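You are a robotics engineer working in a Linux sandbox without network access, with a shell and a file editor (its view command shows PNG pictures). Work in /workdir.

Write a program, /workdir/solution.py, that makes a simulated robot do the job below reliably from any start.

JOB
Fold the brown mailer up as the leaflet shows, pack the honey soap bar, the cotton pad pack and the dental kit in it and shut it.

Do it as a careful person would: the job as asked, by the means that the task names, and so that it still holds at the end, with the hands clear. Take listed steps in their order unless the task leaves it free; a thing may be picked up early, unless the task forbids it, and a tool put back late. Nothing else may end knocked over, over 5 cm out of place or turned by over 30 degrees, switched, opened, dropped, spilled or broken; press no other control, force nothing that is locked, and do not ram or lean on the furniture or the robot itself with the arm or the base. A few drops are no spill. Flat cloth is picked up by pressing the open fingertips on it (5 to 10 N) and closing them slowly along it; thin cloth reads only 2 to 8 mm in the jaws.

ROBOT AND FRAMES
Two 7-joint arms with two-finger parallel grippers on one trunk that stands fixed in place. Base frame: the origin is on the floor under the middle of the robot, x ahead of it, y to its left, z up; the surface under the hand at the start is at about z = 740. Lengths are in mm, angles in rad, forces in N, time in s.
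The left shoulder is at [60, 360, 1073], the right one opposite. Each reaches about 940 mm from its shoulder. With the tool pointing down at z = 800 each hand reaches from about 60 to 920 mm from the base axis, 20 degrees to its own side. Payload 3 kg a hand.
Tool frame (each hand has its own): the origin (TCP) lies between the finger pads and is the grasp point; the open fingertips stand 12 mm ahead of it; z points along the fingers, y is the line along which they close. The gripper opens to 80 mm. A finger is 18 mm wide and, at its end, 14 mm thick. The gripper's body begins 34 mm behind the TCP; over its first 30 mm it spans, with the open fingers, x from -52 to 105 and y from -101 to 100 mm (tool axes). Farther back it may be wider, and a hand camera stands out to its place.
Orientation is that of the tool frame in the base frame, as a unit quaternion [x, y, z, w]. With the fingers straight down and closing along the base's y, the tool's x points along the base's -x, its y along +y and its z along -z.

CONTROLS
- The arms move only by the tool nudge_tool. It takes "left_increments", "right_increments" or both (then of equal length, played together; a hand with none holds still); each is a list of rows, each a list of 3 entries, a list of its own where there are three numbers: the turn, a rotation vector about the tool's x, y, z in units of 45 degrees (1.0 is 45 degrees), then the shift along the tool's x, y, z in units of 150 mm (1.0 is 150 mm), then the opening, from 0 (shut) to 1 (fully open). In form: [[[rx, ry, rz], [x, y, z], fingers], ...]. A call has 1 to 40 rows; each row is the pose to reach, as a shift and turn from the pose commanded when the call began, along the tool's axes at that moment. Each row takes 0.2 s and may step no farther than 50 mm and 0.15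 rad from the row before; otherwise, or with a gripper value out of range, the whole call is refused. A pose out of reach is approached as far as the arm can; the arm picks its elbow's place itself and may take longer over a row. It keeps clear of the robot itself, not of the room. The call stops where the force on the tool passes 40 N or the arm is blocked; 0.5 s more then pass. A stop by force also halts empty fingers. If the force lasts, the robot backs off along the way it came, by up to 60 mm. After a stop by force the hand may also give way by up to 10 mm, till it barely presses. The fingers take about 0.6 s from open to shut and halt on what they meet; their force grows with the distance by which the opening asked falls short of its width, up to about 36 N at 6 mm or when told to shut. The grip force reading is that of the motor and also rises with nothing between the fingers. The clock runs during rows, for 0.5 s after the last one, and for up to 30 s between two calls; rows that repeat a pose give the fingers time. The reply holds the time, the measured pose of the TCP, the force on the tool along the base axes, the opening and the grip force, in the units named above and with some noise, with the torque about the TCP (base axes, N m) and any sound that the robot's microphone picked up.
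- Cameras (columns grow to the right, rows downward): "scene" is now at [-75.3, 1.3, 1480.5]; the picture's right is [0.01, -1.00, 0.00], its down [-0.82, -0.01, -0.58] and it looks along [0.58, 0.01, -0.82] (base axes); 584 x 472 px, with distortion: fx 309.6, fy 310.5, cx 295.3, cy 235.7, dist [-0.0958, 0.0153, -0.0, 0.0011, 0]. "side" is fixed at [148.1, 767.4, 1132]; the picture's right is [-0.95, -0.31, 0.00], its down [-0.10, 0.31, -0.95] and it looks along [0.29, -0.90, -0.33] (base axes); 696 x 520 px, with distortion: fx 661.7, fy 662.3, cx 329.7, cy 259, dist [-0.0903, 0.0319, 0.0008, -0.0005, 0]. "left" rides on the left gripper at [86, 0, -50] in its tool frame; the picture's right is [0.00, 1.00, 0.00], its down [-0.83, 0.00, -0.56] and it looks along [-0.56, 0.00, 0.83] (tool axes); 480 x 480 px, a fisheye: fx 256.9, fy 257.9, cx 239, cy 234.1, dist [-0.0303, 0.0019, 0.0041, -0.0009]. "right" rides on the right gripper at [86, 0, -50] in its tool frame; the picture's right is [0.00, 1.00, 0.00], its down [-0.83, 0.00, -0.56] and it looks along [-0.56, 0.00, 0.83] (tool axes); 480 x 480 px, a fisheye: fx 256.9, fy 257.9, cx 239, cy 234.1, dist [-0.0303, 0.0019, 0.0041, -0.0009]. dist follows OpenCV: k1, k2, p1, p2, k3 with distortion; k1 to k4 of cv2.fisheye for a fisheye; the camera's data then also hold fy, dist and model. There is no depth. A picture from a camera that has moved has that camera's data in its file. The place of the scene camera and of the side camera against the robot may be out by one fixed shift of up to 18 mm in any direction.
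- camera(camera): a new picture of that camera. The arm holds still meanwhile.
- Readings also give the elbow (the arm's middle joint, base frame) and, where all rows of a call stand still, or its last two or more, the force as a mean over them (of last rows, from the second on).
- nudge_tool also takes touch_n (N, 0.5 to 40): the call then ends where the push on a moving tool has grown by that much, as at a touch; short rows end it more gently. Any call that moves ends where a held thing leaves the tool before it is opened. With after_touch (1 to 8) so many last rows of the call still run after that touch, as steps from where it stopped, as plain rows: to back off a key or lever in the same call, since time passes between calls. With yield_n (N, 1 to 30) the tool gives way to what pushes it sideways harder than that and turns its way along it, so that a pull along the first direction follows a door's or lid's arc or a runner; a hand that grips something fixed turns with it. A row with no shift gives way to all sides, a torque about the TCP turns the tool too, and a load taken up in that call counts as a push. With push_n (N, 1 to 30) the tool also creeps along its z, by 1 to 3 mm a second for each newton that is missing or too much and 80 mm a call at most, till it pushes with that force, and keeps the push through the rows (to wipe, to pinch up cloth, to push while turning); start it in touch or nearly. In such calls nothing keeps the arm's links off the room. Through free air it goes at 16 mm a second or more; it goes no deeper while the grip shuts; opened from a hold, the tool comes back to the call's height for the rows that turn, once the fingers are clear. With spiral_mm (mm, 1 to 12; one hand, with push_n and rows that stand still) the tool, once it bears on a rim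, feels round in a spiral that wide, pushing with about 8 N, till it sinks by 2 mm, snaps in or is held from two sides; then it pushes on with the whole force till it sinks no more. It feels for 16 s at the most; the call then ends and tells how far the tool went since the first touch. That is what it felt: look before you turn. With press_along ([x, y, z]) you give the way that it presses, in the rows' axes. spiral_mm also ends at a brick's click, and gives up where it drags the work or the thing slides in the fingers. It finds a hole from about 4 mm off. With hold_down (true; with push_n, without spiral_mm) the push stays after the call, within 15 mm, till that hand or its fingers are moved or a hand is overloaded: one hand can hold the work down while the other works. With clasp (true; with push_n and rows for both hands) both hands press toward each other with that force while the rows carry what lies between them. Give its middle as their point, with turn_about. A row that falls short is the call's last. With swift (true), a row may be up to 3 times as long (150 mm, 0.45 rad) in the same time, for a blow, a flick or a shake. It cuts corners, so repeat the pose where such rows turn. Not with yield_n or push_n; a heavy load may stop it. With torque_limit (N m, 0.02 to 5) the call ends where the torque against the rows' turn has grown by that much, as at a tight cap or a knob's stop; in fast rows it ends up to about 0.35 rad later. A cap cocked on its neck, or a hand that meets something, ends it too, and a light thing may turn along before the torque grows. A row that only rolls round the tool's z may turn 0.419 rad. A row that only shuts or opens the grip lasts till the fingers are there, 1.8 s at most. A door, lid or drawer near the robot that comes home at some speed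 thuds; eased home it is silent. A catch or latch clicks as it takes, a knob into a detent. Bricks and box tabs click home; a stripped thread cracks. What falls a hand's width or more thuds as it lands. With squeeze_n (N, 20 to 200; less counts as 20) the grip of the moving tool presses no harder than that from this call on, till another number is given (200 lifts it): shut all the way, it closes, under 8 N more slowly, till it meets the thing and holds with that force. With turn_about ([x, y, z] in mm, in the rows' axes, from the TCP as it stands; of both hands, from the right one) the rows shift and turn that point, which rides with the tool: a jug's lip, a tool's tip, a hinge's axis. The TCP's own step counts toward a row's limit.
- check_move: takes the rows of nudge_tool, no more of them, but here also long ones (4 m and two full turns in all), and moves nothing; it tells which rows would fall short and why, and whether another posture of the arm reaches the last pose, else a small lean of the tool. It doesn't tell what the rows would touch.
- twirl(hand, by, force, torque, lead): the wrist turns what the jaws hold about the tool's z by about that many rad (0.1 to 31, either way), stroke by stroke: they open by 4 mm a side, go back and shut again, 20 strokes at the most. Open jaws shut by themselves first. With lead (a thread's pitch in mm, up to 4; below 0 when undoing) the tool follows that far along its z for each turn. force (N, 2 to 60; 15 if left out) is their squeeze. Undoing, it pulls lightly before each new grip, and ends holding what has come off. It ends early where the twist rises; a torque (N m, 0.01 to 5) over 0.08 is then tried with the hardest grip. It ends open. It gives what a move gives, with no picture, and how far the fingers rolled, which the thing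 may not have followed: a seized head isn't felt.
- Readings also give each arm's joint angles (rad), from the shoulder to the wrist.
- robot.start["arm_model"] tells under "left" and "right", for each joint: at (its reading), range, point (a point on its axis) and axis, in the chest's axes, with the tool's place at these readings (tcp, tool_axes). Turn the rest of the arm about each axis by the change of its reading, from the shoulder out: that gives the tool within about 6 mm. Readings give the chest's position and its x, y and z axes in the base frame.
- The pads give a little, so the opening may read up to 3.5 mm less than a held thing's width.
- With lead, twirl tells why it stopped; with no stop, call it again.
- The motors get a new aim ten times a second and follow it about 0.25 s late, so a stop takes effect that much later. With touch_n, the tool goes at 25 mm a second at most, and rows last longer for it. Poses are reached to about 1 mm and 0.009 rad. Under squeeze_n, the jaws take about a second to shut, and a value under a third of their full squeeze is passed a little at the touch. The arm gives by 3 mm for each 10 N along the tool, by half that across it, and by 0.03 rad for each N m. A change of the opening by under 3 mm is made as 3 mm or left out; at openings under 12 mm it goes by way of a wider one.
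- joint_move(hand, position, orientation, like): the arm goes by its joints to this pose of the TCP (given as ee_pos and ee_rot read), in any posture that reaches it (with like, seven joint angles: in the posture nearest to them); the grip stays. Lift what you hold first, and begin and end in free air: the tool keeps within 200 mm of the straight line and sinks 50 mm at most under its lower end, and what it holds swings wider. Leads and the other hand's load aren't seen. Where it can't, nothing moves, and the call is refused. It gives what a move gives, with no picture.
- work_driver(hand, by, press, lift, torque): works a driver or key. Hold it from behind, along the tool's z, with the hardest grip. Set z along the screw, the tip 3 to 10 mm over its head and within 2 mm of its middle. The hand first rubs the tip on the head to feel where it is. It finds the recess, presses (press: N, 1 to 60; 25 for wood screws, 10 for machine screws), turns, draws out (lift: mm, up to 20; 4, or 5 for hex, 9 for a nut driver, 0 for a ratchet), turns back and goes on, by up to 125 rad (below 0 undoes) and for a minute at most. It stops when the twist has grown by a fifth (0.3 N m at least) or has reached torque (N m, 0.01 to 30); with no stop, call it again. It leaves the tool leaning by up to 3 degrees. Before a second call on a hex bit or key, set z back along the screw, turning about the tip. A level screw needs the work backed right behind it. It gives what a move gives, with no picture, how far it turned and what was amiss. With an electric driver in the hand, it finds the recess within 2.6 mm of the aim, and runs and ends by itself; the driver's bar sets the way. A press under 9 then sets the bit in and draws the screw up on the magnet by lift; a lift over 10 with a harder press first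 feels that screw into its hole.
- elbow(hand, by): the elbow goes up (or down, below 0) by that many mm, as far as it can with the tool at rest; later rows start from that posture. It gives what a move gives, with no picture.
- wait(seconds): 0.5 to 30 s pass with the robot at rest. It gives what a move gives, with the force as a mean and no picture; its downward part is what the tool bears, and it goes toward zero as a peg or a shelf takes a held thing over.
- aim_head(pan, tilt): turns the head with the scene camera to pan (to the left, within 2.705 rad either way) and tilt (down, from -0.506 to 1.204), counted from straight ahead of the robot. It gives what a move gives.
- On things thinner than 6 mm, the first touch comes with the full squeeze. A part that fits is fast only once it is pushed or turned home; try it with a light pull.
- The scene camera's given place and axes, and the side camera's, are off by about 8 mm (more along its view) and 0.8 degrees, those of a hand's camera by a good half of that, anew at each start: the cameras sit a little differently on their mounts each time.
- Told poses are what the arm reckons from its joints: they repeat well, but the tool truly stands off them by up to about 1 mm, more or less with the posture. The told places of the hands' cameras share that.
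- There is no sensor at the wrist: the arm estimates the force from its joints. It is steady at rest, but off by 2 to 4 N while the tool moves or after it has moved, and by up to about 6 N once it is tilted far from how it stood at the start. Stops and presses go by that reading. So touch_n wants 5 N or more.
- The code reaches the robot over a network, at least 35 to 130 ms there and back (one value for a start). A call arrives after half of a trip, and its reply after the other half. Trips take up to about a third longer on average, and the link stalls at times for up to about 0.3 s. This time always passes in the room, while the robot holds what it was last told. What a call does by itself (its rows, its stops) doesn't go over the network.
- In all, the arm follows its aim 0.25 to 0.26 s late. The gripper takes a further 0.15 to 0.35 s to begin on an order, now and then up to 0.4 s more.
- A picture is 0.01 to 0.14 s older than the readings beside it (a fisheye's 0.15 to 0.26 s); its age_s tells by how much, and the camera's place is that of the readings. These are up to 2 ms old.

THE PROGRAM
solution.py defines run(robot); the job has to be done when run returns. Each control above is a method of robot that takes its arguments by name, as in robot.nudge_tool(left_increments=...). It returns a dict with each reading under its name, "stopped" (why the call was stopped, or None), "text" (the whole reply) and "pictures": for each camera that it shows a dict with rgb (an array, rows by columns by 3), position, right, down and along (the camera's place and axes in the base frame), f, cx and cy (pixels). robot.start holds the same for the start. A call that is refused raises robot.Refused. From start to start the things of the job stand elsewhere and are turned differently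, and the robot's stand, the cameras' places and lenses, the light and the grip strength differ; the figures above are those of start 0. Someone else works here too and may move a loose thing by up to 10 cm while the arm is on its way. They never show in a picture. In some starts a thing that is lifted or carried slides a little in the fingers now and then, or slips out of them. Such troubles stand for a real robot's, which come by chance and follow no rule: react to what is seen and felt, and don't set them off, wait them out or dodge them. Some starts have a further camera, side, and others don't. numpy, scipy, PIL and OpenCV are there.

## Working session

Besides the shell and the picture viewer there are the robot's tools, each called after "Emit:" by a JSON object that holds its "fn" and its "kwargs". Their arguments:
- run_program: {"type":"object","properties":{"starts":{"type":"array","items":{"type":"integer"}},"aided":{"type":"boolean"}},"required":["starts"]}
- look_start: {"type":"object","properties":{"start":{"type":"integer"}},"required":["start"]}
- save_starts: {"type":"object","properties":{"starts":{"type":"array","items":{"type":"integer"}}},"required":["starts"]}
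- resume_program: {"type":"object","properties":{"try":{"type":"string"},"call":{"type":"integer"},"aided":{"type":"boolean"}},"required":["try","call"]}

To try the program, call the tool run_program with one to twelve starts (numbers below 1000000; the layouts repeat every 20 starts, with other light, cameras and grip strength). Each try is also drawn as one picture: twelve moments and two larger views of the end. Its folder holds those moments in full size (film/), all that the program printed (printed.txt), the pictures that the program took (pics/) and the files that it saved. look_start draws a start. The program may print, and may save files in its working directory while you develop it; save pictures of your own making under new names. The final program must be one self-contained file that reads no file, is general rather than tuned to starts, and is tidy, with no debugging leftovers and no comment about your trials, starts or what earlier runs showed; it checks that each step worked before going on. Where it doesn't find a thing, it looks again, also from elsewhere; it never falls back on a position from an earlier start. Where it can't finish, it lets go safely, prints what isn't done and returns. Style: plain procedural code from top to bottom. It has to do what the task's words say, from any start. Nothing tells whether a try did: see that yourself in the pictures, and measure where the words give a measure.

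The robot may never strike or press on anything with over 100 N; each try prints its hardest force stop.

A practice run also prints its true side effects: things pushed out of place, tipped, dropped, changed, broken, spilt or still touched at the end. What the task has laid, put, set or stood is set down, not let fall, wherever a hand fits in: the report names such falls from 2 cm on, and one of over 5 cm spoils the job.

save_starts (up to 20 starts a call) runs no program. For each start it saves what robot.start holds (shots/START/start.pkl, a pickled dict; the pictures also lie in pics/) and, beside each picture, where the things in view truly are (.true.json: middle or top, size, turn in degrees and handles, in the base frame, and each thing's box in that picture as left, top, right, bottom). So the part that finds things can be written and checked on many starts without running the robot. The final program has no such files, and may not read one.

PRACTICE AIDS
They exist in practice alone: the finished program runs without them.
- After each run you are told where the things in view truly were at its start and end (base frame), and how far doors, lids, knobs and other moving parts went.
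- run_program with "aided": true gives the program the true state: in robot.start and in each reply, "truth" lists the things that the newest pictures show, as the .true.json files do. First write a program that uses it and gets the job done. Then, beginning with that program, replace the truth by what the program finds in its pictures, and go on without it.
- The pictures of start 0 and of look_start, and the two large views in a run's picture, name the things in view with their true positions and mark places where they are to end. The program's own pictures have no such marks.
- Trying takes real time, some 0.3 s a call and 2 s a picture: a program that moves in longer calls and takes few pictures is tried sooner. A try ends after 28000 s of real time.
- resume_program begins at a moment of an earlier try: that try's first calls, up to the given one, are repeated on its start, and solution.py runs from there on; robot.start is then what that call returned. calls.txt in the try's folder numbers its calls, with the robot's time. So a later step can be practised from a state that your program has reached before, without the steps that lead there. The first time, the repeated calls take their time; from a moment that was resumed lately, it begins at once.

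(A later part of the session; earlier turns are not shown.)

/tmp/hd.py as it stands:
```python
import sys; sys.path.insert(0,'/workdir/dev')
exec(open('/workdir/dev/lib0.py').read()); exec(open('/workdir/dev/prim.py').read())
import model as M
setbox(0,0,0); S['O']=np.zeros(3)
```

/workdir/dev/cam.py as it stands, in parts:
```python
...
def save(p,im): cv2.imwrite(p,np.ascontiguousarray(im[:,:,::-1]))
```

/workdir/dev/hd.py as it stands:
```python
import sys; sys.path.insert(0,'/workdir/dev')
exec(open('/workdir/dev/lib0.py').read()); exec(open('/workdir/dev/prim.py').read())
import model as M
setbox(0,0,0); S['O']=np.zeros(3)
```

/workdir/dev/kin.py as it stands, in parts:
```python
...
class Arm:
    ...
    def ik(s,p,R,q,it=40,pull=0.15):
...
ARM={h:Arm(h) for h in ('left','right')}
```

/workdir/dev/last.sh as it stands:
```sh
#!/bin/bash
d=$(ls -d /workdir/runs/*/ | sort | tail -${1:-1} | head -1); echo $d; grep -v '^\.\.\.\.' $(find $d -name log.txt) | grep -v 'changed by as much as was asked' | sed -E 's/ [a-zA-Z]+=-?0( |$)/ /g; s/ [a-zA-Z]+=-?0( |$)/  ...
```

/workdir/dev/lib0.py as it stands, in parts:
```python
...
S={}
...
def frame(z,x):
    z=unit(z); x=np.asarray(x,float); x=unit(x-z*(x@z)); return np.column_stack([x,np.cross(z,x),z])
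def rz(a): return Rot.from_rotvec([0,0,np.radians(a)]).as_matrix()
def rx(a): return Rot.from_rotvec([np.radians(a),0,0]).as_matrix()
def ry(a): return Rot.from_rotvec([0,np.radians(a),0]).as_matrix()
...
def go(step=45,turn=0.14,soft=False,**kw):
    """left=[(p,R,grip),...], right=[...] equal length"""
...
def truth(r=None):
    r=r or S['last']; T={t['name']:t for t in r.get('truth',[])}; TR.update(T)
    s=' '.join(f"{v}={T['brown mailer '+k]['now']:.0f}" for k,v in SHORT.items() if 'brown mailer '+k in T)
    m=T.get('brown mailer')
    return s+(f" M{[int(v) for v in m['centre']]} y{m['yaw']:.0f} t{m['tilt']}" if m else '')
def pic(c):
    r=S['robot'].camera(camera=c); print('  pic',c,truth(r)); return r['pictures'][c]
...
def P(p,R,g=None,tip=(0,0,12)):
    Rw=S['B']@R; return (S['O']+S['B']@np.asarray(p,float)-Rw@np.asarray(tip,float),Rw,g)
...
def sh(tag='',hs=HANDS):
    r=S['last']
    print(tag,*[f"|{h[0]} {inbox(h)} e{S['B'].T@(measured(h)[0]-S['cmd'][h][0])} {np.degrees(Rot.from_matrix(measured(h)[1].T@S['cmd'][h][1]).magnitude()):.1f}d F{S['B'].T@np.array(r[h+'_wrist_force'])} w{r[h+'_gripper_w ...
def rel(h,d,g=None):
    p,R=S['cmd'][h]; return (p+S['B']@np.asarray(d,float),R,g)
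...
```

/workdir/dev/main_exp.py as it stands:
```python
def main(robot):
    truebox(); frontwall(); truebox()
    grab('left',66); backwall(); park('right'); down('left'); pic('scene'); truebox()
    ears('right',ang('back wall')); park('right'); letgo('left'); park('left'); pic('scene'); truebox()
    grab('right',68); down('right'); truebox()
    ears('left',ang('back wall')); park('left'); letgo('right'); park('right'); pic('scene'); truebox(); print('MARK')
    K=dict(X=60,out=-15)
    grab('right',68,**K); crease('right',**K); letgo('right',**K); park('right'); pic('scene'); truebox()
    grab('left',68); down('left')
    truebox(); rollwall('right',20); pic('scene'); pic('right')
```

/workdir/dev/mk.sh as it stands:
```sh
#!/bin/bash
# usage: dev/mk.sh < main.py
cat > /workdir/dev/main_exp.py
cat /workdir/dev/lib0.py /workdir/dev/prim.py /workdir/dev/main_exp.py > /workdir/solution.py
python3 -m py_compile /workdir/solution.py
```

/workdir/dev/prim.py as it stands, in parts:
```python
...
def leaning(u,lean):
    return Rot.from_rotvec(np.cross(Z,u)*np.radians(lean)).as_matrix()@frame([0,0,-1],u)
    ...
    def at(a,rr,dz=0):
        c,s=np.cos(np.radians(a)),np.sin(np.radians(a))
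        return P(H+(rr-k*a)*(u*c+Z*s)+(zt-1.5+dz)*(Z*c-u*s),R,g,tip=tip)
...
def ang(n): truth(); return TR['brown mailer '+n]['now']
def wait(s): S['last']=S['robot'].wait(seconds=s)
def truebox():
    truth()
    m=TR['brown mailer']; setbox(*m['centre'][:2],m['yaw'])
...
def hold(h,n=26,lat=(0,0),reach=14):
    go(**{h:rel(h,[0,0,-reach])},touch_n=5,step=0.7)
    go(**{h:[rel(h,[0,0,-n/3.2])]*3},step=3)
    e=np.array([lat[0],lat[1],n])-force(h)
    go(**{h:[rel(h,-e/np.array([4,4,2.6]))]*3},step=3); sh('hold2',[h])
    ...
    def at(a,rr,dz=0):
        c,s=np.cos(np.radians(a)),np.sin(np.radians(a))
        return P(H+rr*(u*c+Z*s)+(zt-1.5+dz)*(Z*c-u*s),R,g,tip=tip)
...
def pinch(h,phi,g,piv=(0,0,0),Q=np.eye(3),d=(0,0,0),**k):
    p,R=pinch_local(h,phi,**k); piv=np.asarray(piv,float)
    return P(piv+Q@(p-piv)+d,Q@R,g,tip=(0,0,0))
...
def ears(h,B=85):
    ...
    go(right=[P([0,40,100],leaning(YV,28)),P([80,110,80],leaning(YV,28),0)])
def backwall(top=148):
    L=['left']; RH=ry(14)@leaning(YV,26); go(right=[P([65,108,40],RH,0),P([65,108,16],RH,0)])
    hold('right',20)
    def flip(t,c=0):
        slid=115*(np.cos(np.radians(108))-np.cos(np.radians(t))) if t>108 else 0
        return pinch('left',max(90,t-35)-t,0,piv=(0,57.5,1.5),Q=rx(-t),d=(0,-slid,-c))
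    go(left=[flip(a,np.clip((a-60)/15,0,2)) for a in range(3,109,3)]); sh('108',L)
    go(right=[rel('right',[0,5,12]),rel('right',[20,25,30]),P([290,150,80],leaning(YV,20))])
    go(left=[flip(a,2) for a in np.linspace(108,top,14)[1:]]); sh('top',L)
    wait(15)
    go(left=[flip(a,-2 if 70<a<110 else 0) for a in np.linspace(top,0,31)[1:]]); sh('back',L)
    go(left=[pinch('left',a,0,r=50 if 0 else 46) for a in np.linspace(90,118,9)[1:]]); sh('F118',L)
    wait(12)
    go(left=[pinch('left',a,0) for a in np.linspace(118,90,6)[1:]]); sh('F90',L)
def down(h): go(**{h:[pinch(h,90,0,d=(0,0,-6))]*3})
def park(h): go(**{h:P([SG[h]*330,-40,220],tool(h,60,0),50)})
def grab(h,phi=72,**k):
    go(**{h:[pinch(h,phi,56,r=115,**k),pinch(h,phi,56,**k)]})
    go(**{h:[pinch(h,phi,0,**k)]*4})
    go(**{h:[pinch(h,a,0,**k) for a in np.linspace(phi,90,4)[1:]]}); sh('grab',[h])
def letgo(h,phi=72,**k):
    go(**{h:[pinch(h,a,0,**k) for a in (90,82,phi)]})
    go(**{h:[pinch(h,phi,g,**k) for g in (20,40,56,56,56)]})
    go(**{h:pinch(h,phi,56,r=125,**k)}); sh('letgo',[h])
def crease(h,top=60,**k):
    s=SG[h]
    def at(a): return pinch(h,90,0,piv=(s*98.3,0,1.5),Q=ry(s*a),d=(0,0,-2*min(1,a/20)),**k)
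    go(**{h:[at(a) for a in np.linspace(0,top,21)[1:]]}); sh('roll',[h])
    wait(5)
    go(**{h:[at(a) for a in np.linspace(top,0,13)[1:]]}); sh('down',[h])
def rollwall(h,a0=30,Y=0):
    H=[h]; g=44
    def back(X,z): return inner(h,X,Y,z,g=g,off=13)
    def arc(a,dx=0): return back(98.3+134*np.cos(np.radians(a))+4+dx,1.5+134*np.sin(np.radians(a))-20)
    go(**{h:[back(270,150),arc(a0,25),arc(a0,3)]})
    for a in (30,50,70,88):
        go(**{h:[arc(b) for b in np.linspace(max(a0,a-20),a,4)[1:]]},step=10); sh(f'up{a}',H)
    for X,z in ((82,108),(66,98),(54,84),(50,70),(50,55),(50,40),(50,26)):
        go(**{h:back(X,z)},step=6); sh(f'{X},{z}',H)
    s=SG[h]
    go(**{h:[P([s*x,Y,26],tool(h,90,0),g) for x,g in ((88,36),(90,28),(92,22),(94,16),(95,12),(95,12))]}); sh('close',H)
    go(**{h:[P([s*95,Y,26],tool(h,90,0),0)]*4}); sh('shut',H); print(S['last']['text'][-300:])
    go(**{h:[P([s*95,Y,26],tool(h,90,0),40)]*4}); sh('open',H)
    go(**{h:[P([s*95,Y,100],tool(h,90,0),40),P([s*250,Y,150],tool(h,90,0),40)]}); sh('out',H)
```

```bash
cd /workdir; python3 - <<'E'
import re
s=open('dev/lib0.py').read()
s=s.replace("""w{r[h+'_gripper_width']:.0f}" for h in hs],truth())""","""w{r[h+'_gripper_width']:.0f} q{np.array(r[h+'_joint angles'])[[2,4,5,6]]}" for h in hs],truth())""")
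open('dev/lib0.py','w').write(s)
s=open('dev/prim.py').read()
s=s.replace("""    go(**{h:[pinch(h,phi,56,r=115,**k),pinch(h,phi,56,**k)]})
""","""    go(**{h:[pinch(h,phi,56,r=115,**k),pinch(h,phi,56,**k)]}); sh('at',[h])
""")
open('dev/prim.py','w').write(s)
E
dev/mk.sh <<'E'
def main(robot):
    S['grip']['left']=0; truebox(); sh('start')
    grab('left',78); backwall(); park('right'); down('left'); pic('scene'); truebox()
    ears('right',ang('back wall')); park('right'); letgo('left',78); park('left'); pic('scene'); truebox()
    grab('right',78); down('right'); truebox()
    ears('left',ang('back wall')); park('left'); letgo('right',78); park('right'); pic('scene'); truebox(); print('MARK')
    pic('side')
E
```

```text
(no output)
```

Emit:
{"fn": "resume_program", "kwargs": {"try": "041_start18", "call": 15, "aided": true}}

```text
start 18: the program ran to its end; ended at 81 s after 10 calls; force stops 1, the hardest at 47 N; side effects: welcome box front is still touched; picture: runs/042_start18/film.png
truly, at the start (base frame, mm): brown mailer middle [505.0, -161.0, 741.0], turned -86.0 degrees; honey soap bar middle [500.0, 195.0, 753.0], turned -99.0 degrees; brown mailer inside top [509.0, -160.0, 743.0], turned -86.0 degrees; cotton pad pack middle [578.0, 167.0, 752.0], turned -106.0 degrees; dental kit middle [648.0, 143.0, 752.0], turned -112.0 degrees; brown mailer right back ear middle [603.0, -274.0, 741.0], turned to 0.0 degrees (shut 90.0, open 0.0); brown mailer right outer wall middle [515.0, -291.0, 741.0], turned to -0.0 degrees (shut 90.0, open 0.0); brown mailer right wall top middle [518.0, -327.0, 741.0], turned to 0.0 degrees (shut 90.0, open 0.0); brown mailer back wall middle [595.0, -154.0, 741.0], turned to -0.0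 degrees (shut 90.0, open 0.0); brown mailer right inner wall middle [520.0, -362.0, 741.0], turned to 0.0 degrees (shut 90.0, open 0.0); brown mailer right lid wing middle [692.0, -258.0, 741.0], turned to 0.0 degrees (shut 90.0, open 0.0); brown mailer right front ear middle [426.0, -288.0, 741.0], turned to -0.0 degrees (shut 90.0, open 0.0); welcome goods tray middle [571.0, 170.0, 744.0], turned -109.0 degrees; brown mailer lid middle [683.0, -147.0, 741.0], turned to -0.0 degrees (shut 90.0, open 0.0); brown mailer front wall middle [415.0, -168.0, 741.0], turned to 0.0 degrees (shut 90.0, open 0.0); brown mailer left back ear middle [584.0, -34.0, 741.0], turned to 0.0 degrees (shut 90.0, open 0.0)
truly, at the end (base frame, mm): brown mailer middle [597.0, -154.0, 797.0], turned -85.0 degrees; honey soap bar middle [500.0, 195.0, 753.0], turned -99.0 degrees; brown mailer inside top [598.0, -154.0, 793.0], turned -85.0 degrees; cotton pad pack middle [578.0, 167.0, 752.0], turned -106.0 degrees; dental kit middle [648.0, 143.0, 752.0], turned -112.0 degrees; brown mailer left front ear middle [609.0, -32.0, 883.0], turned to 0.0 degrees (shut 90.0, open 0.0); brown mailer front wall middle [620.0, -152.0, 884.0], turned to -3.4 degrees (shut 90.0, open 0.0); brown mailer right inner wall middle [616.0, -355.0, 797.0], turned to -0.0 degrees (shut 90.0, open 0.0); brown mailer left outer wall middle [585.0, -24.0, 797.0], turned to -1.6 degrees (shut 90.0, open 0.0); brown mailer left wall top middle [580.0, 12.0, 797.0], turned to -0.0 degrees (shut 90.0, open 0.0); brown mailer right wall top middle [612.0, -320.0, 797.0], turned to -0.0 degrees (shut 90.0, open 0.0); brown mailer left back ear middle [602.0, -33.0, 742.0], turned to 0.5 degrees (shut 90.0,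 open 0.0); brown mailer back wall middle [614.0, -153.0, 742.0], turned to 105.7 degrees (shut 90.0, open 0.0); brown mailer left inner wall middle [576.0, 47.0, 798.0], turned to -0.0 degrees (shut 90.0, open 0.0); brown mailer right outer wall middle [609.0, -285.0, 797.0], turned to -0.1 degrees (shut 90.0, open 0.0); brown mailer left lid wing middle [693.0, -34.0, 742.0], turned to 0.4 degrees (shut 90.0, open 0.0)
truly, parts that move: brown mailer right back ear turns from 90 (shut) to 0 (open) degrees: 0 at the start, 0 to 0.2 on the way, 0.2 at the end; brown mailer right outer wall turns from 90 (shut) to 0 (open) degrees: -0 at the start, -0.1 to 0.6 on the way, -0.1 at the end; brown mailer right wall top turns from 90 (shut) to 0 (open) degrees: 0 at the start, 0 to 0 on the way, -0 at the end; brown mailer back wall turns from 90 (shut) to 0 (open) degrees: -0 at the start, -0 to 105.7 on the way, 105.7 at the end; brown mailer right inner wall turns from 90 (shut) to 0 (open) degrees: 0 at the start, 0 to 0 on the way, -0 at the end; brown mailer right lid wing turns from 90 (shut) to 0 (open) degrees: 0 at the start, 0 to 0.7 on the way, 0.7 at the end; brown mailer right front ear turns from 90 (shut) to 0 (open) degrees: -0 at the start, -0 to -0 on the way, 0 at the end; brown mailer lid turns from 90 (shut) to 0 (open) degrees: -0 at the start, -0 to 0.8 on the way, 0.8 at the end
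```

```bash
cd /workdir; dev/last.sh | cut -c1-260 | tail -60
```

```text
/workdir/runs/042_start18/
start |l [-152.5 -129.1 171.4] e[0. 0. 0.] 0.0d F[0.8 1.9 -1.4] w0 q[0. -0.3 0.5 1.2] |r [82. 107.3 79.9] e[0. 0. 0.] 0.0d F[0.8 -1.7 -0.2] w0 q[0.4 -0.2 1.3 -2.9] F=69 rt=-0 M[506, -161, 741] y-85 t0
at |l [-65.3 -65.1 36. ] e[0.6 -0.3 0.5] 0.4d F[2.2 2.4 -0.9] w56 q[0. -0.6 -0.1 -0.2] F=69 ro=0 M[506, -161, 741] y-85 t0
grab |l [-64.5 -58.1 38.1] e[1.4 -0.6 1.9] 0.1d F[-0.1 -0.1 2.7] w3 q[0.5 -0.5 0.1 -0.4] F=90 li=-0 M[506, -161, 742] y-85 t0
hold2 |r [65.1 108.2 7.2] e[-0.4 1.1 6.8] 0.1d F[-0.3 -4.2 17.2] w0 q[0.4 -0.1 1.1 -3.1] F=90 ro=0 M[506, -161, 742] y-85 t0
108 |l [-65.3 92.6 149.6] e[0.6 -0.4 6. ] 0.4d F[-0.8 -0.5 5.6] w3 q[0.8 -0.4 0.6 -0.7] F=-13 B=104 L=1 ro=1 rw=1 M[581, -153, 797] y-86 t105
NOTE stopped in row 12 (left hand): the force on the tool passed its limit at 47 N (the readings are from after the stop); the commanded pose is now the measured one
left',78); backwall(); park('right'); down('left'); pic('scene'); truebox()
 ~~~~~~~~^^
 File "solution.py", line 203, in backwall
 go(left=[flip(a,2) for a in np.linspace(108,top,14)[1:]]); sh('top',L)
 ~~^^^^^^^^^^^^^^^^^^^^^^^^^^^^^^^^^^^^^^^^^^^^^^^^^^^^^^^
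 File "solution.py", line 65, in go
 if not soft and not ('touch_n' in kw and 'as much as' in r['text']): raise Stop(r['stopped'])
 ^^^^^^^^^^^^^^^^^^^^^^^^
<run_path>.Stop: stopped in row 12 (left hand): the force on the tool passed its limit at 47 N (the readings are from after the stop); the commanded pose is now the measured one

end |l [-63.5 112.7 138.6] e[0. 0. 0.] 0.0d F[2.3 2.8 5. ] w3 q[0.8 -0.2 0.8 -0.8] |r [291.2 149.7 79.8] e[1.2 -0.3 -0.2] 0.1d F[0. 1.6 1.6] w0 q[0.3 -0.3 1.2 -3.2] F=-3 B=106 lo=-2 M[597, -154, 797] y-85 t106
```

```bash
cd /workdir; cat > /tmp/sing.py <<'E'
exec(open('/workdir/dev/hd.py').read())
from kin import ARM
A=ARM['left']
print('q6 (deg) for lean toward own shoulder; rows: distance; z=40')
for z in (40,120):
  for d in (300,350,400,450,500,550,600,650,700,750,800):
    o=[]
    for lean in (-30,-15,0,10,20,30):
        a=np.radians(lean); R=frame([np.sin(a),0,-np.cos(a)],[-1,0,0])
        q=A.at.copy(); q[[0,2,4]]=0
        q,e=A.ik(np.array([60+d,360,740+z]),R,q,it=80,pull=0)
        o.append(f'{np.degrees(q[5]):5.0f}'+('*' if e>2 else ' '))
    print(z,d,*o)
E
python3 /tmp/sing.py
```

```text
q6 (deg) for lean toward own shoulder; rows: distance; z=40
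40 300    43     23     -0    -19*   -33*   -33*
40 350    48     27      5    -13    -32    -33*
40 400    52     32      9     -7    -25    -33*
40 450    57     36     14     -2    -19    -33*
40 500    63     41     19      3    -13    -30 
40 550    69     47     24      8     -8    -24 
40 600    76     52     29     14     -2    -18 
40 650    85     59     35     20      4    -12 
40 700    95*    68     42     26     10     -5 
40 750    96*    86*    51     33     17      1 
40 800    97*    81*    67     43     25      9 
120 300    57     40     20      6*   -11*   -30*
120 350    59     41     21      6    -12*   -32*
120 400    63     44     23      8     -9    -28 
120 450    66     47     26     11     -6    -23 
120 500    71     51     29     14     -2    -19 
120 550    76     55     33     18      2    -14 
120 600    82     60     38     22      7     -9 
120 650    91     66     43     27     11     -4 
120 700   104*    74     49     33     17      1 
120 750   104*    91     56     39     23      7 
120 800   105*    89*    70     48     30     14 
```

```bash
cd /workdir; python3 - <<'E'
s=open('dev/prim.py').read()
a=s.index('def backwall'); b=s.index('def down(h)')
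s=s[:a]+'''def drag(h,dx,dy,dyaw=0,**k):
    O,B=S['O'].copy(),S['B'].copy(); w=[]
    for f in np.linspace(0,1,9)[1:]:
        S['O']=O+f*B@np.array([dx,dy,0]); S['B']=rz(f*dyaw)@B; w.append(pinch(h,90,0,**k))
    go(**{h:w},step=15); sh('drag',[h])
def backwall(top=150,back=50):
    L=['left']; RH=ry(14)@leaning(YV,26)
    drag('left',0,-back)
    go(right=[P([65,108,40],RH,0),P([65,108,16],RH,0)])
    hold('right',20)
    def flip(t,c=0):
        p,R,g=pinch('left',max(90,t-38)-t,0,piv=(0,57.5,1.5),Q=rx(-t))
        return p-c*S['B']@rx(-t)@-YV,R,g
    go(left=[flip(a,np.clip((a-60)/15,0,2)) for a in range(3,109,3)]); sh('108',L)
    go(right=[rel('right',[0,5,12]),rel('right',[20,25,30]),P([290,150,80],leaning(YV,20))])
    go(left=[flip(a,2) for a in np.linspace(108,130,8)[1:]]); sh('130',L)
    go(left=[flip(a,2) for a in np.linspace(130,top,8)[1:]]); sh('top',L)
    wait(15)
    go(left=[flip(a,-2 if 70<a<110 else 0) for a in np.linspace(top,0,31)[1:]]); sh('back',L)
    go(left=[pinch('left',a,0) for a in np.linspace(90,118,9)[1:]]); sh('F118',L)
    wait(12)
    go(left=[pinch('left',a,0) for a in np.linspace(118,90,6)[1:]]); sh('F90',L)
    drag('left',0,back)
'''+s[b:]
open('dev/prim.py','w').write(s)
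E
dev/mk.sh <<'E'
def main(robot):
    S['grip']['left']=0; truebox(); S['cmd']['left']=pinch('left',90,0)[:2]; sh('start')
    backwall(); park('right'); down('left'); pic('scene'); truebox()
    ears('right',ang('back wall')); park('right'); letgo('left',80); park('left'); pic('scene'); truebox()
    grab('right',80); down('right'); truebox()
    ears('left',ang('back wall')); park('left'); letgo('right',80); park('right'); pic('scene'); truebox(); print('MARK')
    pic('side')
E
cat runs/042_start18/calls.txt | tail -12
```

```text
14 48.9 s nudge_tool
15 51.2 s nudge_tool
16 55.6 s nudge_tool
17 57.8 s nudge_tool
18 59.5 s nudge_tool
19 61.5 s nudge_tool
20 64.8 s nudge_tool
21 66.4 s nudge_tool
22 67.8 s nudge_tool
23 75.5 s nudge_tool
24 78.1 s nudge_tool
25 80.9 s nudge_tool
```

Emit:
{"fn": "resume_program", "kwargs": {"try": "042_start18", "call": 18, "aided": true}}

```text
start 18: the program ran to its end; ended at 85 s after 9 calls; force stops 0; side effects: welcome box front is still touched; picture: runs/043_start18/film.png
truly, at the start (base frame, mm): brown mailer middle [505.0, -161.0, 741.0], turned -86.0 degrees; honey soap bar middle [500.0, 195.0, 753.0], turned -99.0 degrees; brown mailer inside top [509.0, -160.0, 743.0], turned -86.0 degrees; cotton pad pack middle [578.0, 167.0, 752.0], turned -106.0 degrees; dental kit middle [648.0, 143.0, 752.0], turned -112.0 degrees; brown mailer right back ear middle [603.0, -274.0, 741.0], turned to 0.0 degrees (shut 90.0, open 0.0); brown mailer right outer wall middle [515.0, -291.0, 741.0], turned to -0.0 degrees (shut 90.0, open 0.0); brown mailer right wall top middle [518.0, -327.0, 741.0], turned to 0.0 degrees (shut 90.0, open 0.0); brown mailer back wall middle [595.0, -154.0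, 741.0], turned to -0.0 degrees (shut 90.0, open 0.0); brown mailer right inner wall middle [520.0, -362.0, 741.0], turned to 0.0 degrees (shut 90.0, open 0.0); brown mailer right lid wing middle [692.0, -258.0, 741.0], turned to 0.0 degrees (shut 90.0, open 0.0); brown mailer right front ear middle [426.0, -288.0, 741.0], turned to -0.0 degrees (shut 90.0, open 0.0); welcome goods tray middle [571.0, 170.0, 744.0], turned -109.0 degrees; brown mailer lid middle [683.0, -147.0, 741.0], turned to -0.0 degrees (shut 90.0, open 0.0); brown mailer front wall middle [415.0, -168.0, 741.0], turned to 0.0 degrees (shut 90.0, open 0.0); brown mailer left back ear middle [584.0, -34.0, 741.0], turned to 0.0 degrees (shut 90.0, open 0.0)
truly, at the end (base frame, mm): brown mailer middle [566.0, -155.0, 782.0], turned -85.0 degrees; honey soap bar middle [500.0, 195.0, 753.0], turned -99.0 degrees; brown mailer inside top [563.0, -156.0, 779.0], turned -85.0 degrees; cotton pad pack middle [578.0, 167.0, 752.0], turned -106.0 degrees; dental kit middle [648.0, 143.0, 752.0], turned -112.0 degrees; brown mailer left front ear middle [617.0, -29.0, 839.0], turned to 0.0 degrees (shut 90.0, open 0.0); brown mailer front wall middle [628.0, -149.0, 840.0], turned to -38.6 degrees (shut 90.0, open 0.0); brown mailer right inner wall middle [582.0, -357.0, 787.0], turned to -0.0 degrees (shut 90.0, open 0.0); brown mailer left outer wall middle [553.0, -25.0, 784.0], turned to -3.4 degrees (shut 90.0, open 0.0); brown mailer left lid wing middle [625.0, -39.0, 742.0], turned to 0.2 degrees (shut 90.0, open 0.0); brown mailer lid middle [635.0, -149.0, 742.0], turned to 11.1 degrees (shut 90.0, open 0.0); brown mailer left wall top middle [549.0, 11.0, 785.0], turned to -0.0 degrees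 (shut 90.0, open 0.0); brown mailer right wall top middle [580.0, -321.0, 785.0], turned to -0.0 degrees (shut 90.0, open 0.0); brown mailer left back ear middle [535.0, -37.0, 747.0], turned to -1.7 degrees (shut 90.0, open 0.0); brown mailer back wall middle [548.0, -157.0, 748.0], turned to 139.7 degrees (shut 90.0, open 0.0); brown mailer tuck flap middle [719.0, -142.0, 742.0], turned to 0.0 degrees (shut 90.0, open 0.0)
truly, parts that move: brown mailer right back ear turns from 90 (shut) to 0 (open) degrees: 0 at the start, 0 to 0.3 on the way, 0.3 at the end; brown mailer right outer wall turns from 90 (shut) to 0 (open) degrees: -0 at the start, -0 to 0.6 on the way, -0 at the end; brown mailer right wall top turns from 90 (shut) to 0 (open) degrees: 0 at the start, 0 to 0 on the way, -0 at the end; brown mailer back wall turns from 90 (shut) to 0 (open) degrees: -0 at the start, -0 to 139.7 on the way, 139.7 at the end; brown mailer right inner wall turns from 90 (shut) to 0 (open) degrees: 0 at the start, 0 to 0 on the way, -0 at the end; brown mailer right lid wing turns from 90 (shut) to 0 (open) degrees: 0 at the start, 0 to 0.6 on the way, 0.6 at the end; brown mailer right front ear turns from 90 (shut) to 0 (open) degrees: -0 at the start, -0 to -0 on the way, 0 at the end; brown mailer lid turns from 90 (shut) to 0 (open) degrees: -0 at the start, -0 to 11.1 on the way, 11.1 at the end
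```

```bash
cd /workdir; dev/last.sh | cut -c1-220 | tail -60
```

```text
/workdir/runs/043_start18/
start |l [-64.5 -58. 38.1] e[1.4 -0.5 1.9] 0.1d F[-0.1 -0.1 2.7] w3 q[0.5 -0.5 0.1 -0.4] |r [81.8 107.3 80.1] e[0. 0. 0.] 0.0d F[1.3 -1.1 -0.6] w0 q[0.4 -0.2 1.3 -2.9] F=90 li=-0 M[506, -161, 742] y-85 t0
drag |l [-64.5 -57. 38. ] e[1.3 0.5 1.8] 0.2d F[1.8 3.2 0.1] w3 q[0.5 -0.5 0. -0.3] F=89 lt=-0 M[457, -165, 742] y-85 t0
hold2 |r [65.4 108.2 7. ] e[-0.3 1.8 6.9] 0.2d F[-0.2 -6.3 20.5] w0 q[0.4 -0. 1. -3.1] F=89 ro=0 M[457, -165, 742] y-85 t0
108 |l [-65.5 92.4 149.4] e[0.4 0. 5.7] 0.4d F[-0.5 0.5 3.8] w3 q[0.8 -0.3 0.5 -0.6] F=-14 B=104 L=1 ro=1 rw=1 M[531, -158, 797] y-86 t105
130 |l [-64.6 133.1 129.6] e[1.2 1.7 6.8] 0.6d F[0.9 2.3 4.8] w3 q[0.7 -0.4 0.5 -0.7] F=-36 B=127 ri=-0 M[552, -157, 787] y-85 t128
SHORT left [5.7 0.3 13.6] 0.010624071308985024 [-0.014, 1.037, 0.794, 1.403, -0.188, 0.99, -0.801]
Traceback (most recent call last):
 File "solution.py", line 95, in run
 try: main(robot)
 ~~~~^^^^^^^
 File "solution.py", line 250, in main
 backwall(); park('right'); down('left'); pic('scene'); truebox()
 ~~~~~~~~^^
 File "solution.py", line 211, in backwall
 go(left=[flip(a,2) for a in np.linspace(130,top,8)[1:]]); sh('top',L)
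 ~~^^^^^^^^^^^^^^^^^^^^^^^^^^^^^^^^^^^^^^^^^^^^^^^^^^^^^^
 File "solution.py", line 67, in go
 if short and not soft and 'push_n' not in kw: raise Stop('short')
 ^^^^^^^^^^^^^^^^^^^
<run_path>.Stop: short

end |l [-65.6 174.1 103.9] e[0. 0. 0.] 0.0d F[-0.2 8.5 19.5] w3 q[0.8 -0.2 1. -0.8] |r [290.6 150.5 79.6] e[0.6 0.6 -0.4] 0.4d F[0.4 -0.9 0.6] w0 q[0.3 -0.2 1.1 -3.2] F=-38 B=140 L=11 lbe=-2 lo=-3 M[566, -155, 782] y-85 
```

```bash
cd /workdir
sed -i 's/def backwall(top=150/def backwall(top=141/' dev/prim.py
dev/mk.sh <<'E'
def main(robot):
    S['grip']['left']=0; truebox(); S['cmd']['left']=pinch('left',90,0)[:2]; sh('start')
    backwall(); park('right'); down('left'); pic('scene'); truebox()
    ears('right',ang('back wall')); park('right'); letgo('left',80); park('left'); pic('scene'); truebox()
    grab('right',80); down('right'); truebox()
    ears('left',ang('back wall')); park('left'); letgo('right',80); park('right'); pic('scene'); truebox(); print('MARK')
    pic('side')
E
```

```text
(no output)
```

Emit:
{"fn": "resume_program", "kwargs": {"try": "042_start18", "call": 18, "aided": true}}

```text
start 18: the program ran to its end; ended at 268 s after 59 calls; force stops 0; side effects: none; picture: runs/044_start18/film.png
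truly, at the start (base frame, mm): brown mailer middle [505.0, -161.0, 741.0], turned -86.0 degrees; honey soap bar middle [500.0, 195.0, 753.0], turned -99.0 degrees; brown mailer inside top [509.0, -160.0, 743.0], turned -86.0 degrees; cotton pad pack middle [578.0, 167.0, 752.0], turned -106.0 degrees; dental kit middle [648.0, 143.0, 752.0], turned -112.0 degrees; brown mailer right back ear middle [603.0, -274.0, 741.0], turned to 0.0 degrees (shut 90.0, open 0.0); brown mailer right outer wall middle [515.0, -291.0, 741.0], turned to -0.0 degrees (shut 90.0, open 0.0); brown mailer right wall top middle [518.0, -327.0, 741.0], turned to 0.0 degrees (shut 90.0, open 0.0); brown mailer back wall middle [595.0, -154.0, 741.0], turned to -0.0 degrees (shut 90.0, open 0.0); brown mailer right inner wall middle [520.0, -362.0, 741.0], turned to 0.0 degrees (shut 90.0, open 0.0); brown mailer right lid wing middle [692.0, -258.0, 741.0], turned to 0.0 degrees (shut 90.0, open 0.0); brown mailer right front ear middle [426.0, -288.0, 741.0], turned to -0.0 degrees (shut 90.0, open 0.0); welcome goods tray middle [571.0, 170.0, 744.0], turned -109.0 degrees; brown mailer lid middle [683.0, -147.0, 741.0], turned to -0.0 degrees (shut 90.0, open 0.0); brown mailer front wall middle [415.0, -168.0, 741.0], turned to 0.0 degrees (shut 90.0, open 0.0); brown mailer left back ear middle [584.0, -34.0, 741.0], turned to 0.0 degrees (shut 90.0, open 0.0)
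truly, at the end (base frame, mm): brown mailer middle [507.0, -165.0, 741.0], turned -85.0 degrees; honey soap bar middle [500.0, 195.0, 753.0], turned -99.0 degrees; brown mailer inside top [511.0, -165.0, 743.0], turned -85.0 degrees; cotton pad pack middle [578.0, 167.0, 752.0], turned -106.0 degrees; dental kit middle [648.0, 143.0, 752.0], turned -112.0 degrees; brown mailer right inner wall middle [525.0, -367.0, 742.0], turned to 0.1 degrees (shut 90.0, open 0.0); welcome goods tray middle [571.0, 170.0, 744.0], turned -109.0 degrees; brown mailer left inner wall middle [488.0, 36.0, 742.0], turned to 0.0 degrees (shut 90.0, open 0.0); brown mailer right lid wing middle [611.0, -267.0, 857.0], turned to 0.7 degrees (shut 90.0, open 0.0); brown mailer right wall top middle [522.0, -332.0, 742.0], turned to 0.2 degrees (shut 90.0, open 0.0); brown mailer left lid wing middle [591.0, -46.0, 857.0], turned to 0.2 degrees (shut 90.0, open 0.0); brown mailer left wall top middle [491.0, 1.0, 742.0], turned to -0.0 degrees (shut 90.0, open 0.0); brown mailer right front ear middle [470.0, -262.0, 780.0], turned to 95.2 degrees (shut 90.0, open 0.0); brown mailer right outer wall middle [519.0, -296.0, 742.0], turned to 0.1 degrees (shut 90.0, open 0.0); brown mailer left front ear middle [453.0, -78.0, 780.0], turned to 96.5 degrees (shut 90.0, open 0.0); brown mailer left outer wall middle [495.0, -35.0, 742.0], turned to 0.0 degrees (shut 90.0, open 0.0)
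truly, parts that move: brown mailer right back ear turns from 90 (shut) to 0 (open) degrees: 0 at the start, 0 to 142.6 on the way, 84.3 at the end; brown mailer right outer wall turns from 90 (shut) to 0 (open) degrees: -0 at the start, -0.5 to 0.5 on the way, 0.1 at the end; brown mailer right wall top turns from 90 (shut) to 0 (open) degrees: 0 at the start, 0 to 0.3 on the way, 0.2 at the end; brown mailer back wall turns from 90 (shut) to 0 (open) degrees: -0 at the start, -0 to 137.4 on the way, 72.1 at the end; brown mailer right inner wall turns from 90 (shut) to 0 (open) degrees: 0 at the start, 0 to 0.1 on the way, 0.1 at the end; brown mailer right lid wing turns from 90 (shut) to 0 (open) degrees: 0 at the start, 0 to 0.7 on the way, 0.7 at the end; brown mailer right front ear turns from 90 (shut) to 0 (open) degrees: -0 at the start, -0 to 162.9 on the way, 95.2 at the end; brown mailer lid turns from 90 (shut) to 0 (open) degrees: -0 at the start, -0.9 to 1.8 on the way, -0.3 at the end
```

```bash
cd /workdir; dev/last.sh | cut -c1-220 | tail -60
```

```text
/workdir/runs/044_start18/
start |l [-64.5 -58. 38.1] e[1.4 -0.5 1.9] 0.1d F[-0.1 -0.1 2.7] w3 q[0.5 -0.5 0.1 -0.4] |r [81.8 107.3 80.1] e[0. 0. 0.] 0.0d F[1.3 -1.1 -0.6] w0 q[0.4 -0.2 1.3 -2.9] F=90 li=-0 M[506, -161, 742] y-85 t0
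drag |l [-64.9 -57.5 38.1] e[1. 0. 1.9] 0.2d F[2.7 3.5 -0.1] w3 q[0.5 -0.5 0. -0.3] F=90 lt=-0 M[457, -165, 742] y-85 t0
hold2 |r [65.5 108. 7.1] e[-0.4 1.4 6.5] 0.2d F[0.2 -4.6 17.7] w0 q[0.4 -0. 1. -3.1] F=89 ro=0 M[456, -165, 742] y-85 t0
108 |l [-65.8 91.8 149.7] e[0.1 -0.6 6. ] 0.5d F[0. -0.9 5.2] w3 q[0.8 -0.3 0.5 -0.6] F=-13 B=104 L=1 rw=1 M[531, -157, 797] y-86 t104
130 |l [-64.6 131.7 128.9] e[1.2 0.4 6.1] 0.4d F[2. 2.6 5.2] w3 q[0.8 -0.3 0.5 -0.7] F=-36 B=128 ri=-0 M[551, -157, 787] y-85 t128
top |l [-65.3 154.3 114.2] e[0.5 1.1 7.8] 0.4d F[-2.1 2.4 7.9] w3 q[0.8 -0.3 0.8 -0.8] F=-36 B=137 L=2 lo=-2 M[558, -156, 781] y-85 t139
back |l [-64.9 -57.5 38.4] e[1. -0.1 2.2] 0.5d F[1.1 0.9 0.6] w3 q[0.4 -0.5 0. -0.3] F=89 B=66 lw=0 rw=1 M[458, -164, 742] y-85 t0
F118 |l [-64.8 -41.2 34. ] e[1. -0. 1.9] 0.3d F[0.5 -0.1 0.3] w3 q[0.9 -0.3 0.6 -0.6] F=117 B=63 lw=0 rw=1 M[456, -165, 742] y-85 t0
F90 |l [-65.3 -58.2 38.4] e[0.6 -0.8 2.2] 0.3d F[1.5 1.2 1.3] w3 q[0.5 -0.5 0. -0.3] F=90 B=63 lw=0 rw=1 M[456, -165, 741] y-85 t0
drag |l [-65.1 -57.8 38.5] e[0.8 -0.3 2.3] 0.3d F[1.4 -0. 0.6] w3 q[0.5 -0.5 0.1 -0.4] F=90 B=66 lw=0 rw=1 M[506, -161, 742] y-85 t0
 pic scene F=90 B=66 L=-1 lw=0 M[506, -161, 742] y-85 t0
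fe |r [111.5 -31.8 31.7] e[0.5 0.2 -0.3] 0.4d F[0.7 0.6 -0.4] w79 q[0.1 -0.2 0.2 0.2] F=90 B=66 rfe=163 M[508, -160, 742] y-84 t0
behind |r [139.1 51.7 37.4] e[0.1 0.5 -0.6] 0.4d F[1. -0.8 -0.8] w80 q[0.6 0.5 0.6 -2.2] F=90 rfe=95 rw=1 M[508, -160, 741] y-84 t0
be1 |r [129.6 1.9 40.3] e[2.6 1.7 0.3] 0.3d F[4.9 2.6 0.9] w80 q[0.7 0.6 0.5 -2.3] F=90 rfe=95 rbe=21 rw=1 M[506, -161, 742] y-85 t1
rest |r [212.1 55.8 34.8] e[0.1 0.6 -1.2] 0.3d F[0.7 -1. 0.7] w80 q[0.3 0.6 -0.2 -0.7] F=90 B=79 rbe=9 rw=1 M[506, -161, 741] y-85 t0
be2 |r [109.2 48.1 35.8] e[0.3 0.9 -0.2] 0.2d F[2.6 -1.2 0.9] w79 q[0.1 0.8 -0.2 -0.6] F=90 B=68 rfe=95 rbe=140 rw=1 M[512, -154, 742] y-80 t0
rest |r [217.7 10.6 109. ] e[0.8 0.5 -1. ] 0.4d F[0.7 -1.3 0.5] w80 q[-0.3 0.3 0.2 -0.4] F=90 B=66 rbe=84 rw=1 M[508, -159, 741] y-84 t0
letgo |l [-65.2 -77.6 115.1] e[0.6 -0.3 1.6] 0.4d F[-0.3 2.7 -2.6] w56 q[0.4 -0.5 0.1 -0.2] F=69 B=67 rfe=95 rbe=84 M[506, -159, 741] y-85 t0
 pic scene rfe=95 rw=1 M[506, -159, 741] y-85 t0
at |r [66.2 -62.9 35.5] e[0.3 0.6 -0.2] 0.2d F[1.8 -1.9 0.9] w55 q[-0.5 1.6 0.4 -2.8] F=69 B=67 rfe=95 rbe=84 rw=1 M[506, -159, 741] y-85 t0
grab |r [66.6 -56.9 36. ] e[0.7 0.6 -0.2] 0.2d F[2.2 -1.2 2.3] w3 q[-0.6 1.3 0.6 -2.5] F=90 B=67 rfe=95 rbe=84 rw=1 M[507, -162, 741] y-85 t0
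fe |l [-109.9 -32.5 33.6] e[1. -0.5 1.6] 0.2d F[1.8 1.7 -1.2] w80 q[0.5 -0.6 0.6 1.3] F=90 B=67 lfe=165 rfe=95 rbe=84 M[509, -163, 741] y-86 t0
behind |l [-137.9 49.7 39.7] e[1.1 -0.8 1.7] 0.2d F[0.5 0.2 -1.5] w80 q[0.8 -0.8 0.1 -0.5] F=90 lfe=97 rfe=95 rbe=84 M[509, -163, 741] y-86 t0
be1 |l [-127.1 -1.1 41.6] e[-0.1 -0.6 1.6] 0.1d F[0.5 1.3 -3. ] w80 q[0.7 -0.8 -0. -0.4] F=90 lfe=97 rfe=95 lbe=37 rbe=84 M[508, -163, 742] y-85 t1
rest |l [-211.4 53.8 37.6] e[0.6 -0.8 1.6] 0.3d F[0.3 1. -0.9] w80 q[-0.2 -0.8 0.1 1.5] F=90 rfe=95 lbe=19 rbe=84 M[508, -163, 741] y-85 t0
be2 |l [-108.4 46.1 37.4] e[0.5 -0.4 1.4] 0.1d F[0.2 0.3 -2. ] w80 q[-0.1 -0.7 0.3 1.4] F=89 lfe=96 rfe=95 lbe=142 rbe=84 M[515, -168, 741] y-90 t0
rest |l [-216.5 9.5 111.3] e[0.4 -0.6 1.3] 0.5d F[1.5 2.3 -3. ] w80 q[0.1 -0.4 0.4 1. ] F=89 B=72 rfe=95 rbe=84 M[510, -165, 741] y-86 t0
letgo |r [66.8 -76.9 112.7] e[1. 0.4 -0.8] 0.5d F[0.4 -1.1 -0.3] w56 q[-0.6 1.1 0.3 -2.4] F=69 B=72 lfe=96 rfe=95 lbe=84 rbe=84 rw=1 M[507, -165, 741] y-85 t0
 pic scene lfe=96 rfe=95 rw=1 M[507, -165, 741] y-85 t0
MARK
 pic side lfe=96 rfe=95 rw=1 M[507, -165, 741] y-85 t0
```

```bash
cd /workdir; ls runs/044_start18/pics; tail -3 runs/044_start18/calls.txt; python3 - <<'E'
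from PIL import Image
import glob
f=sorted(glob.glob('/workdir/runs/044_start18/pics/*side.png'))[-1]; g=sorted(glob.glob('/workdir/runs/044_start18/pics/*scene.png'))[-1]
a=Image.open(f); b=Image.open(g).crop((230,120,480,310)).resize((684,520),Image.LANCZOS)
o=Image.new('RGB',(a.width+684,520)); o.paste(a,(0,0)); o.paste(b,(a.width,0)); o.save('/workdir/pics/m.png')
E
```

```text
053_scene.json
053_scene.png
076_scene.json
076_scene.png
103_scene.json
103_scene.png
104_side.json
104_side.png
75 268.0 s nudge_tool
76 268.0 s camera
77 268.1 s camera
```

View /workdir/pics/m.png

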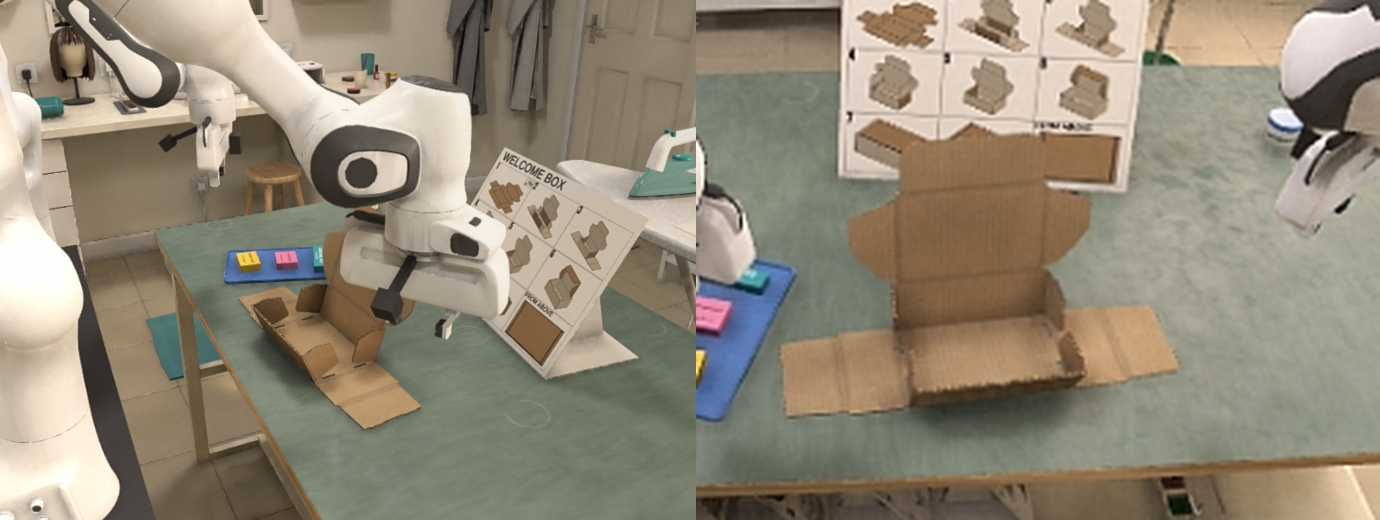

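```bash
cd /workdir; dev/mk.sh <<'E'
def main(robot):
    truebox(); sh('start')
    K=dict(X=60,out=-10)
    grab('right',80,**K); crease('right',**K); letgo('right',80,**K); park('right'); pic('scene'); truebox()
    grab('left',80); down('left'); pic('side')
    truebox(); rollwall('right',20); pic('side'); pic('right')
E
python3 - <<'E'
s=open('/workdir/dev/prim.py').read()
s=s.replace("d=(0,0,-2*min(1,a/20))","d=(0,0,-2*np.clip((a-30)/20,0,1))")
s=s.replace("go(**{h:back(X,z)},step=6); sh(f'{X},{z}',H)","go(**{h:back(X,z)},step=6); sh(f'{X},{z}',H)\n        if z in (84,26): pic('side')")
open('/workdir/dev/prim.py','w').write(s)
E
cp dev/main_exp.py /tmp/m.py; dev/mk.sh < /tmp/m.py
```

```text
(no output)
```

Emit:
{"fn": "resume_program", "kwargs": {"try": "044_start18", "call": 76, "aided": true}}

```text
start 18: the program ran to its end; ended at 330 s after 33 calls; force stops 0; side effects: welcome box front is still touched; welcome box right inner is still touched; picture: runs/045_start18/film.png
truly, at the start (base frame, mm): brown mailer middle [505.0, -161.0, 741.0], turned -86.0 degrees; honey soap bar middle [500.0, 195.0, 753.0], turned -99.0 degrees; brown mailer inside top [509.0, -160.0, 743.0], turned -86.0 degrees; cotton pad pack middle [578.0, 167.0, 752.0], turned -106.0 degrees; dental kit middle [648.0, 143.0, 752.0], turned -112.0 degrees; brown mailer right back ear middle [603.0, -274.0, 741.0], turned to 0.0 degrees (shut 90.0, open 0.0); brown mailer right outer wall middle [515.0, -291.0, 741.0], turned to -0.0 degrees (shut 90.0, open 0.0); brown mailer right wall top middle [518.0, -327.0, 741.0], turned to 0.0 degrees (shut 90.0, open 0.0); brown mailer back wall middle [595.0, -154.0, 741.0], turned to -0.0 degrees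 (shut 90.0, open 0.0); brown mailer right inner wall middle [520.0, -362.0, 741.0], turned to 0.0 degrees (shut 90.0, open 0.0); brown mailer right lid wing middle [692.0, -258.0, 741.0], turned to 0.0 degrees (shut 90.0, open 0.0); brown mailer right front ear middle [426.0, -288.0, 741.0], turned to -0.0 degrees (shut 90.0, open 0.0); welcome goods tray middle [571.0, 170.0, 744.0], turned -109.0 degrees; brown mailer lid middle [683.0, -147.0, 741.0], turned to -0.0 degrees (shut 90.0, open 0.0); brown mailer front wall middle [415.0, -168.0, 741.0], turned to 0.0 degrees (shut 90.0, open 0.0); brown mailer left back ear middle [584.0, -34.0, 741.0], turned to 0.0 degrees (shut 90.0, open 0.0)
truly, at the end (base frame, mm): brown mailer middle [508.0, -169.0, 741.0], turned -85.0 degrees; honey soap bar middle [500.0, 195.0, 753.0], turned -99.0 degrees; brown mailer inside top [512.0, -169.0, 743.0], turned -85.0 degrees; cotton pad pack middle [578.0, 167.0, 752.0], turned -106.0 degrees; dental kit middle [648.0, 143.0, 752.0], turned -112.0 degrees; brown mailer right inner wall middle [513.0, -243.0, 789.0], turned to 106.5 degrees (shut 90.0, open 0.0); brown mailer right outer wall middle [515.0, -267.0, 774.0], turned to 89.1 degrees (shut 90.0, open 0.0); brown mailer right wall top middle [515.0, -266.0, 810.0], turned to 31.6 degrees (shut 90.0, open 0.0); brown mailer left front ear middle [468.0, -80.0, 773.0], turned to 96.4 degrees (shut 90.0, open 0.0); brown mailer right front ear middle [483.0, -264.0, 773.0], turned to 95.3 degrees (shut 90.0, open 0.0); brown mailer right back ear middle [558.0, -261.0, 779.0], turned to 89.2 degrees (shut 90.0, open 0.0); brown mailer front wall middle [450.0, -174.0, 774.0], turned to 89.4 degrees (shut 90.0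, open 0.0); brown mailer left outer wall middle [497.0, -38.0, 742.0], turned to 0.3 degrees (shut 90.0, open 0.0); brown mailer back wall middle [575.0, -164.0, 773.0], turned to 72.1 degrees (shut 90.0, open 0.0); brown mailer left back ear middle [543.0, -68.0, 779.0], turned to 84.2 degrees (shut 90.0, open 0.0); brown mailer right lid wing middle [611.0, -272.0, 857.0], turned to 0.7 degrees (shut 90.0, open 0.0)
truly, parts that move: brown mailer right back ear turns from 90 (shut) to 0 (open) degrees: 0 at the start, 0 to 142.6 on the way, 89.2 at the end; brown mailer right outer wall turns from 90 (shut) to 0 (open) degrees: -0 at the start, -0.5 to 90.5 on the way, 89.1 at the end; brown mailer right wall top turns from 90 (shut) to 0 (open) degrees: 0 at the start, 0 to 60.9 on the way, 31.6 at the end; brown mailer back wall turns from 90 (shut) to 0 (open) degrees: -0 at the start, -0 to 137.4 on the way, 72.1 at the end; brown mailer right inner wall turns from 90 (shut) to 0 (open) degrees: 0 at the start, 0 to 111.1 on the way, 106.5 at the end; brown mailer right lid wing turns from 90 (shut) to 0 (open) degrees: 0 at the start, 0 to 0.7 on the way, 0.7 at the end; brown mailer right front ear turns from 90 (shut) to 0 (open) degrees: -0 at the start, -0 to 162.9 on the way, 95.3 at the end; brown mailer lid turns from 90 (shut) to 0 (open) degrees: -0 at the start, -0.9 to 1.8 on the way, -0.4 at the end
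```

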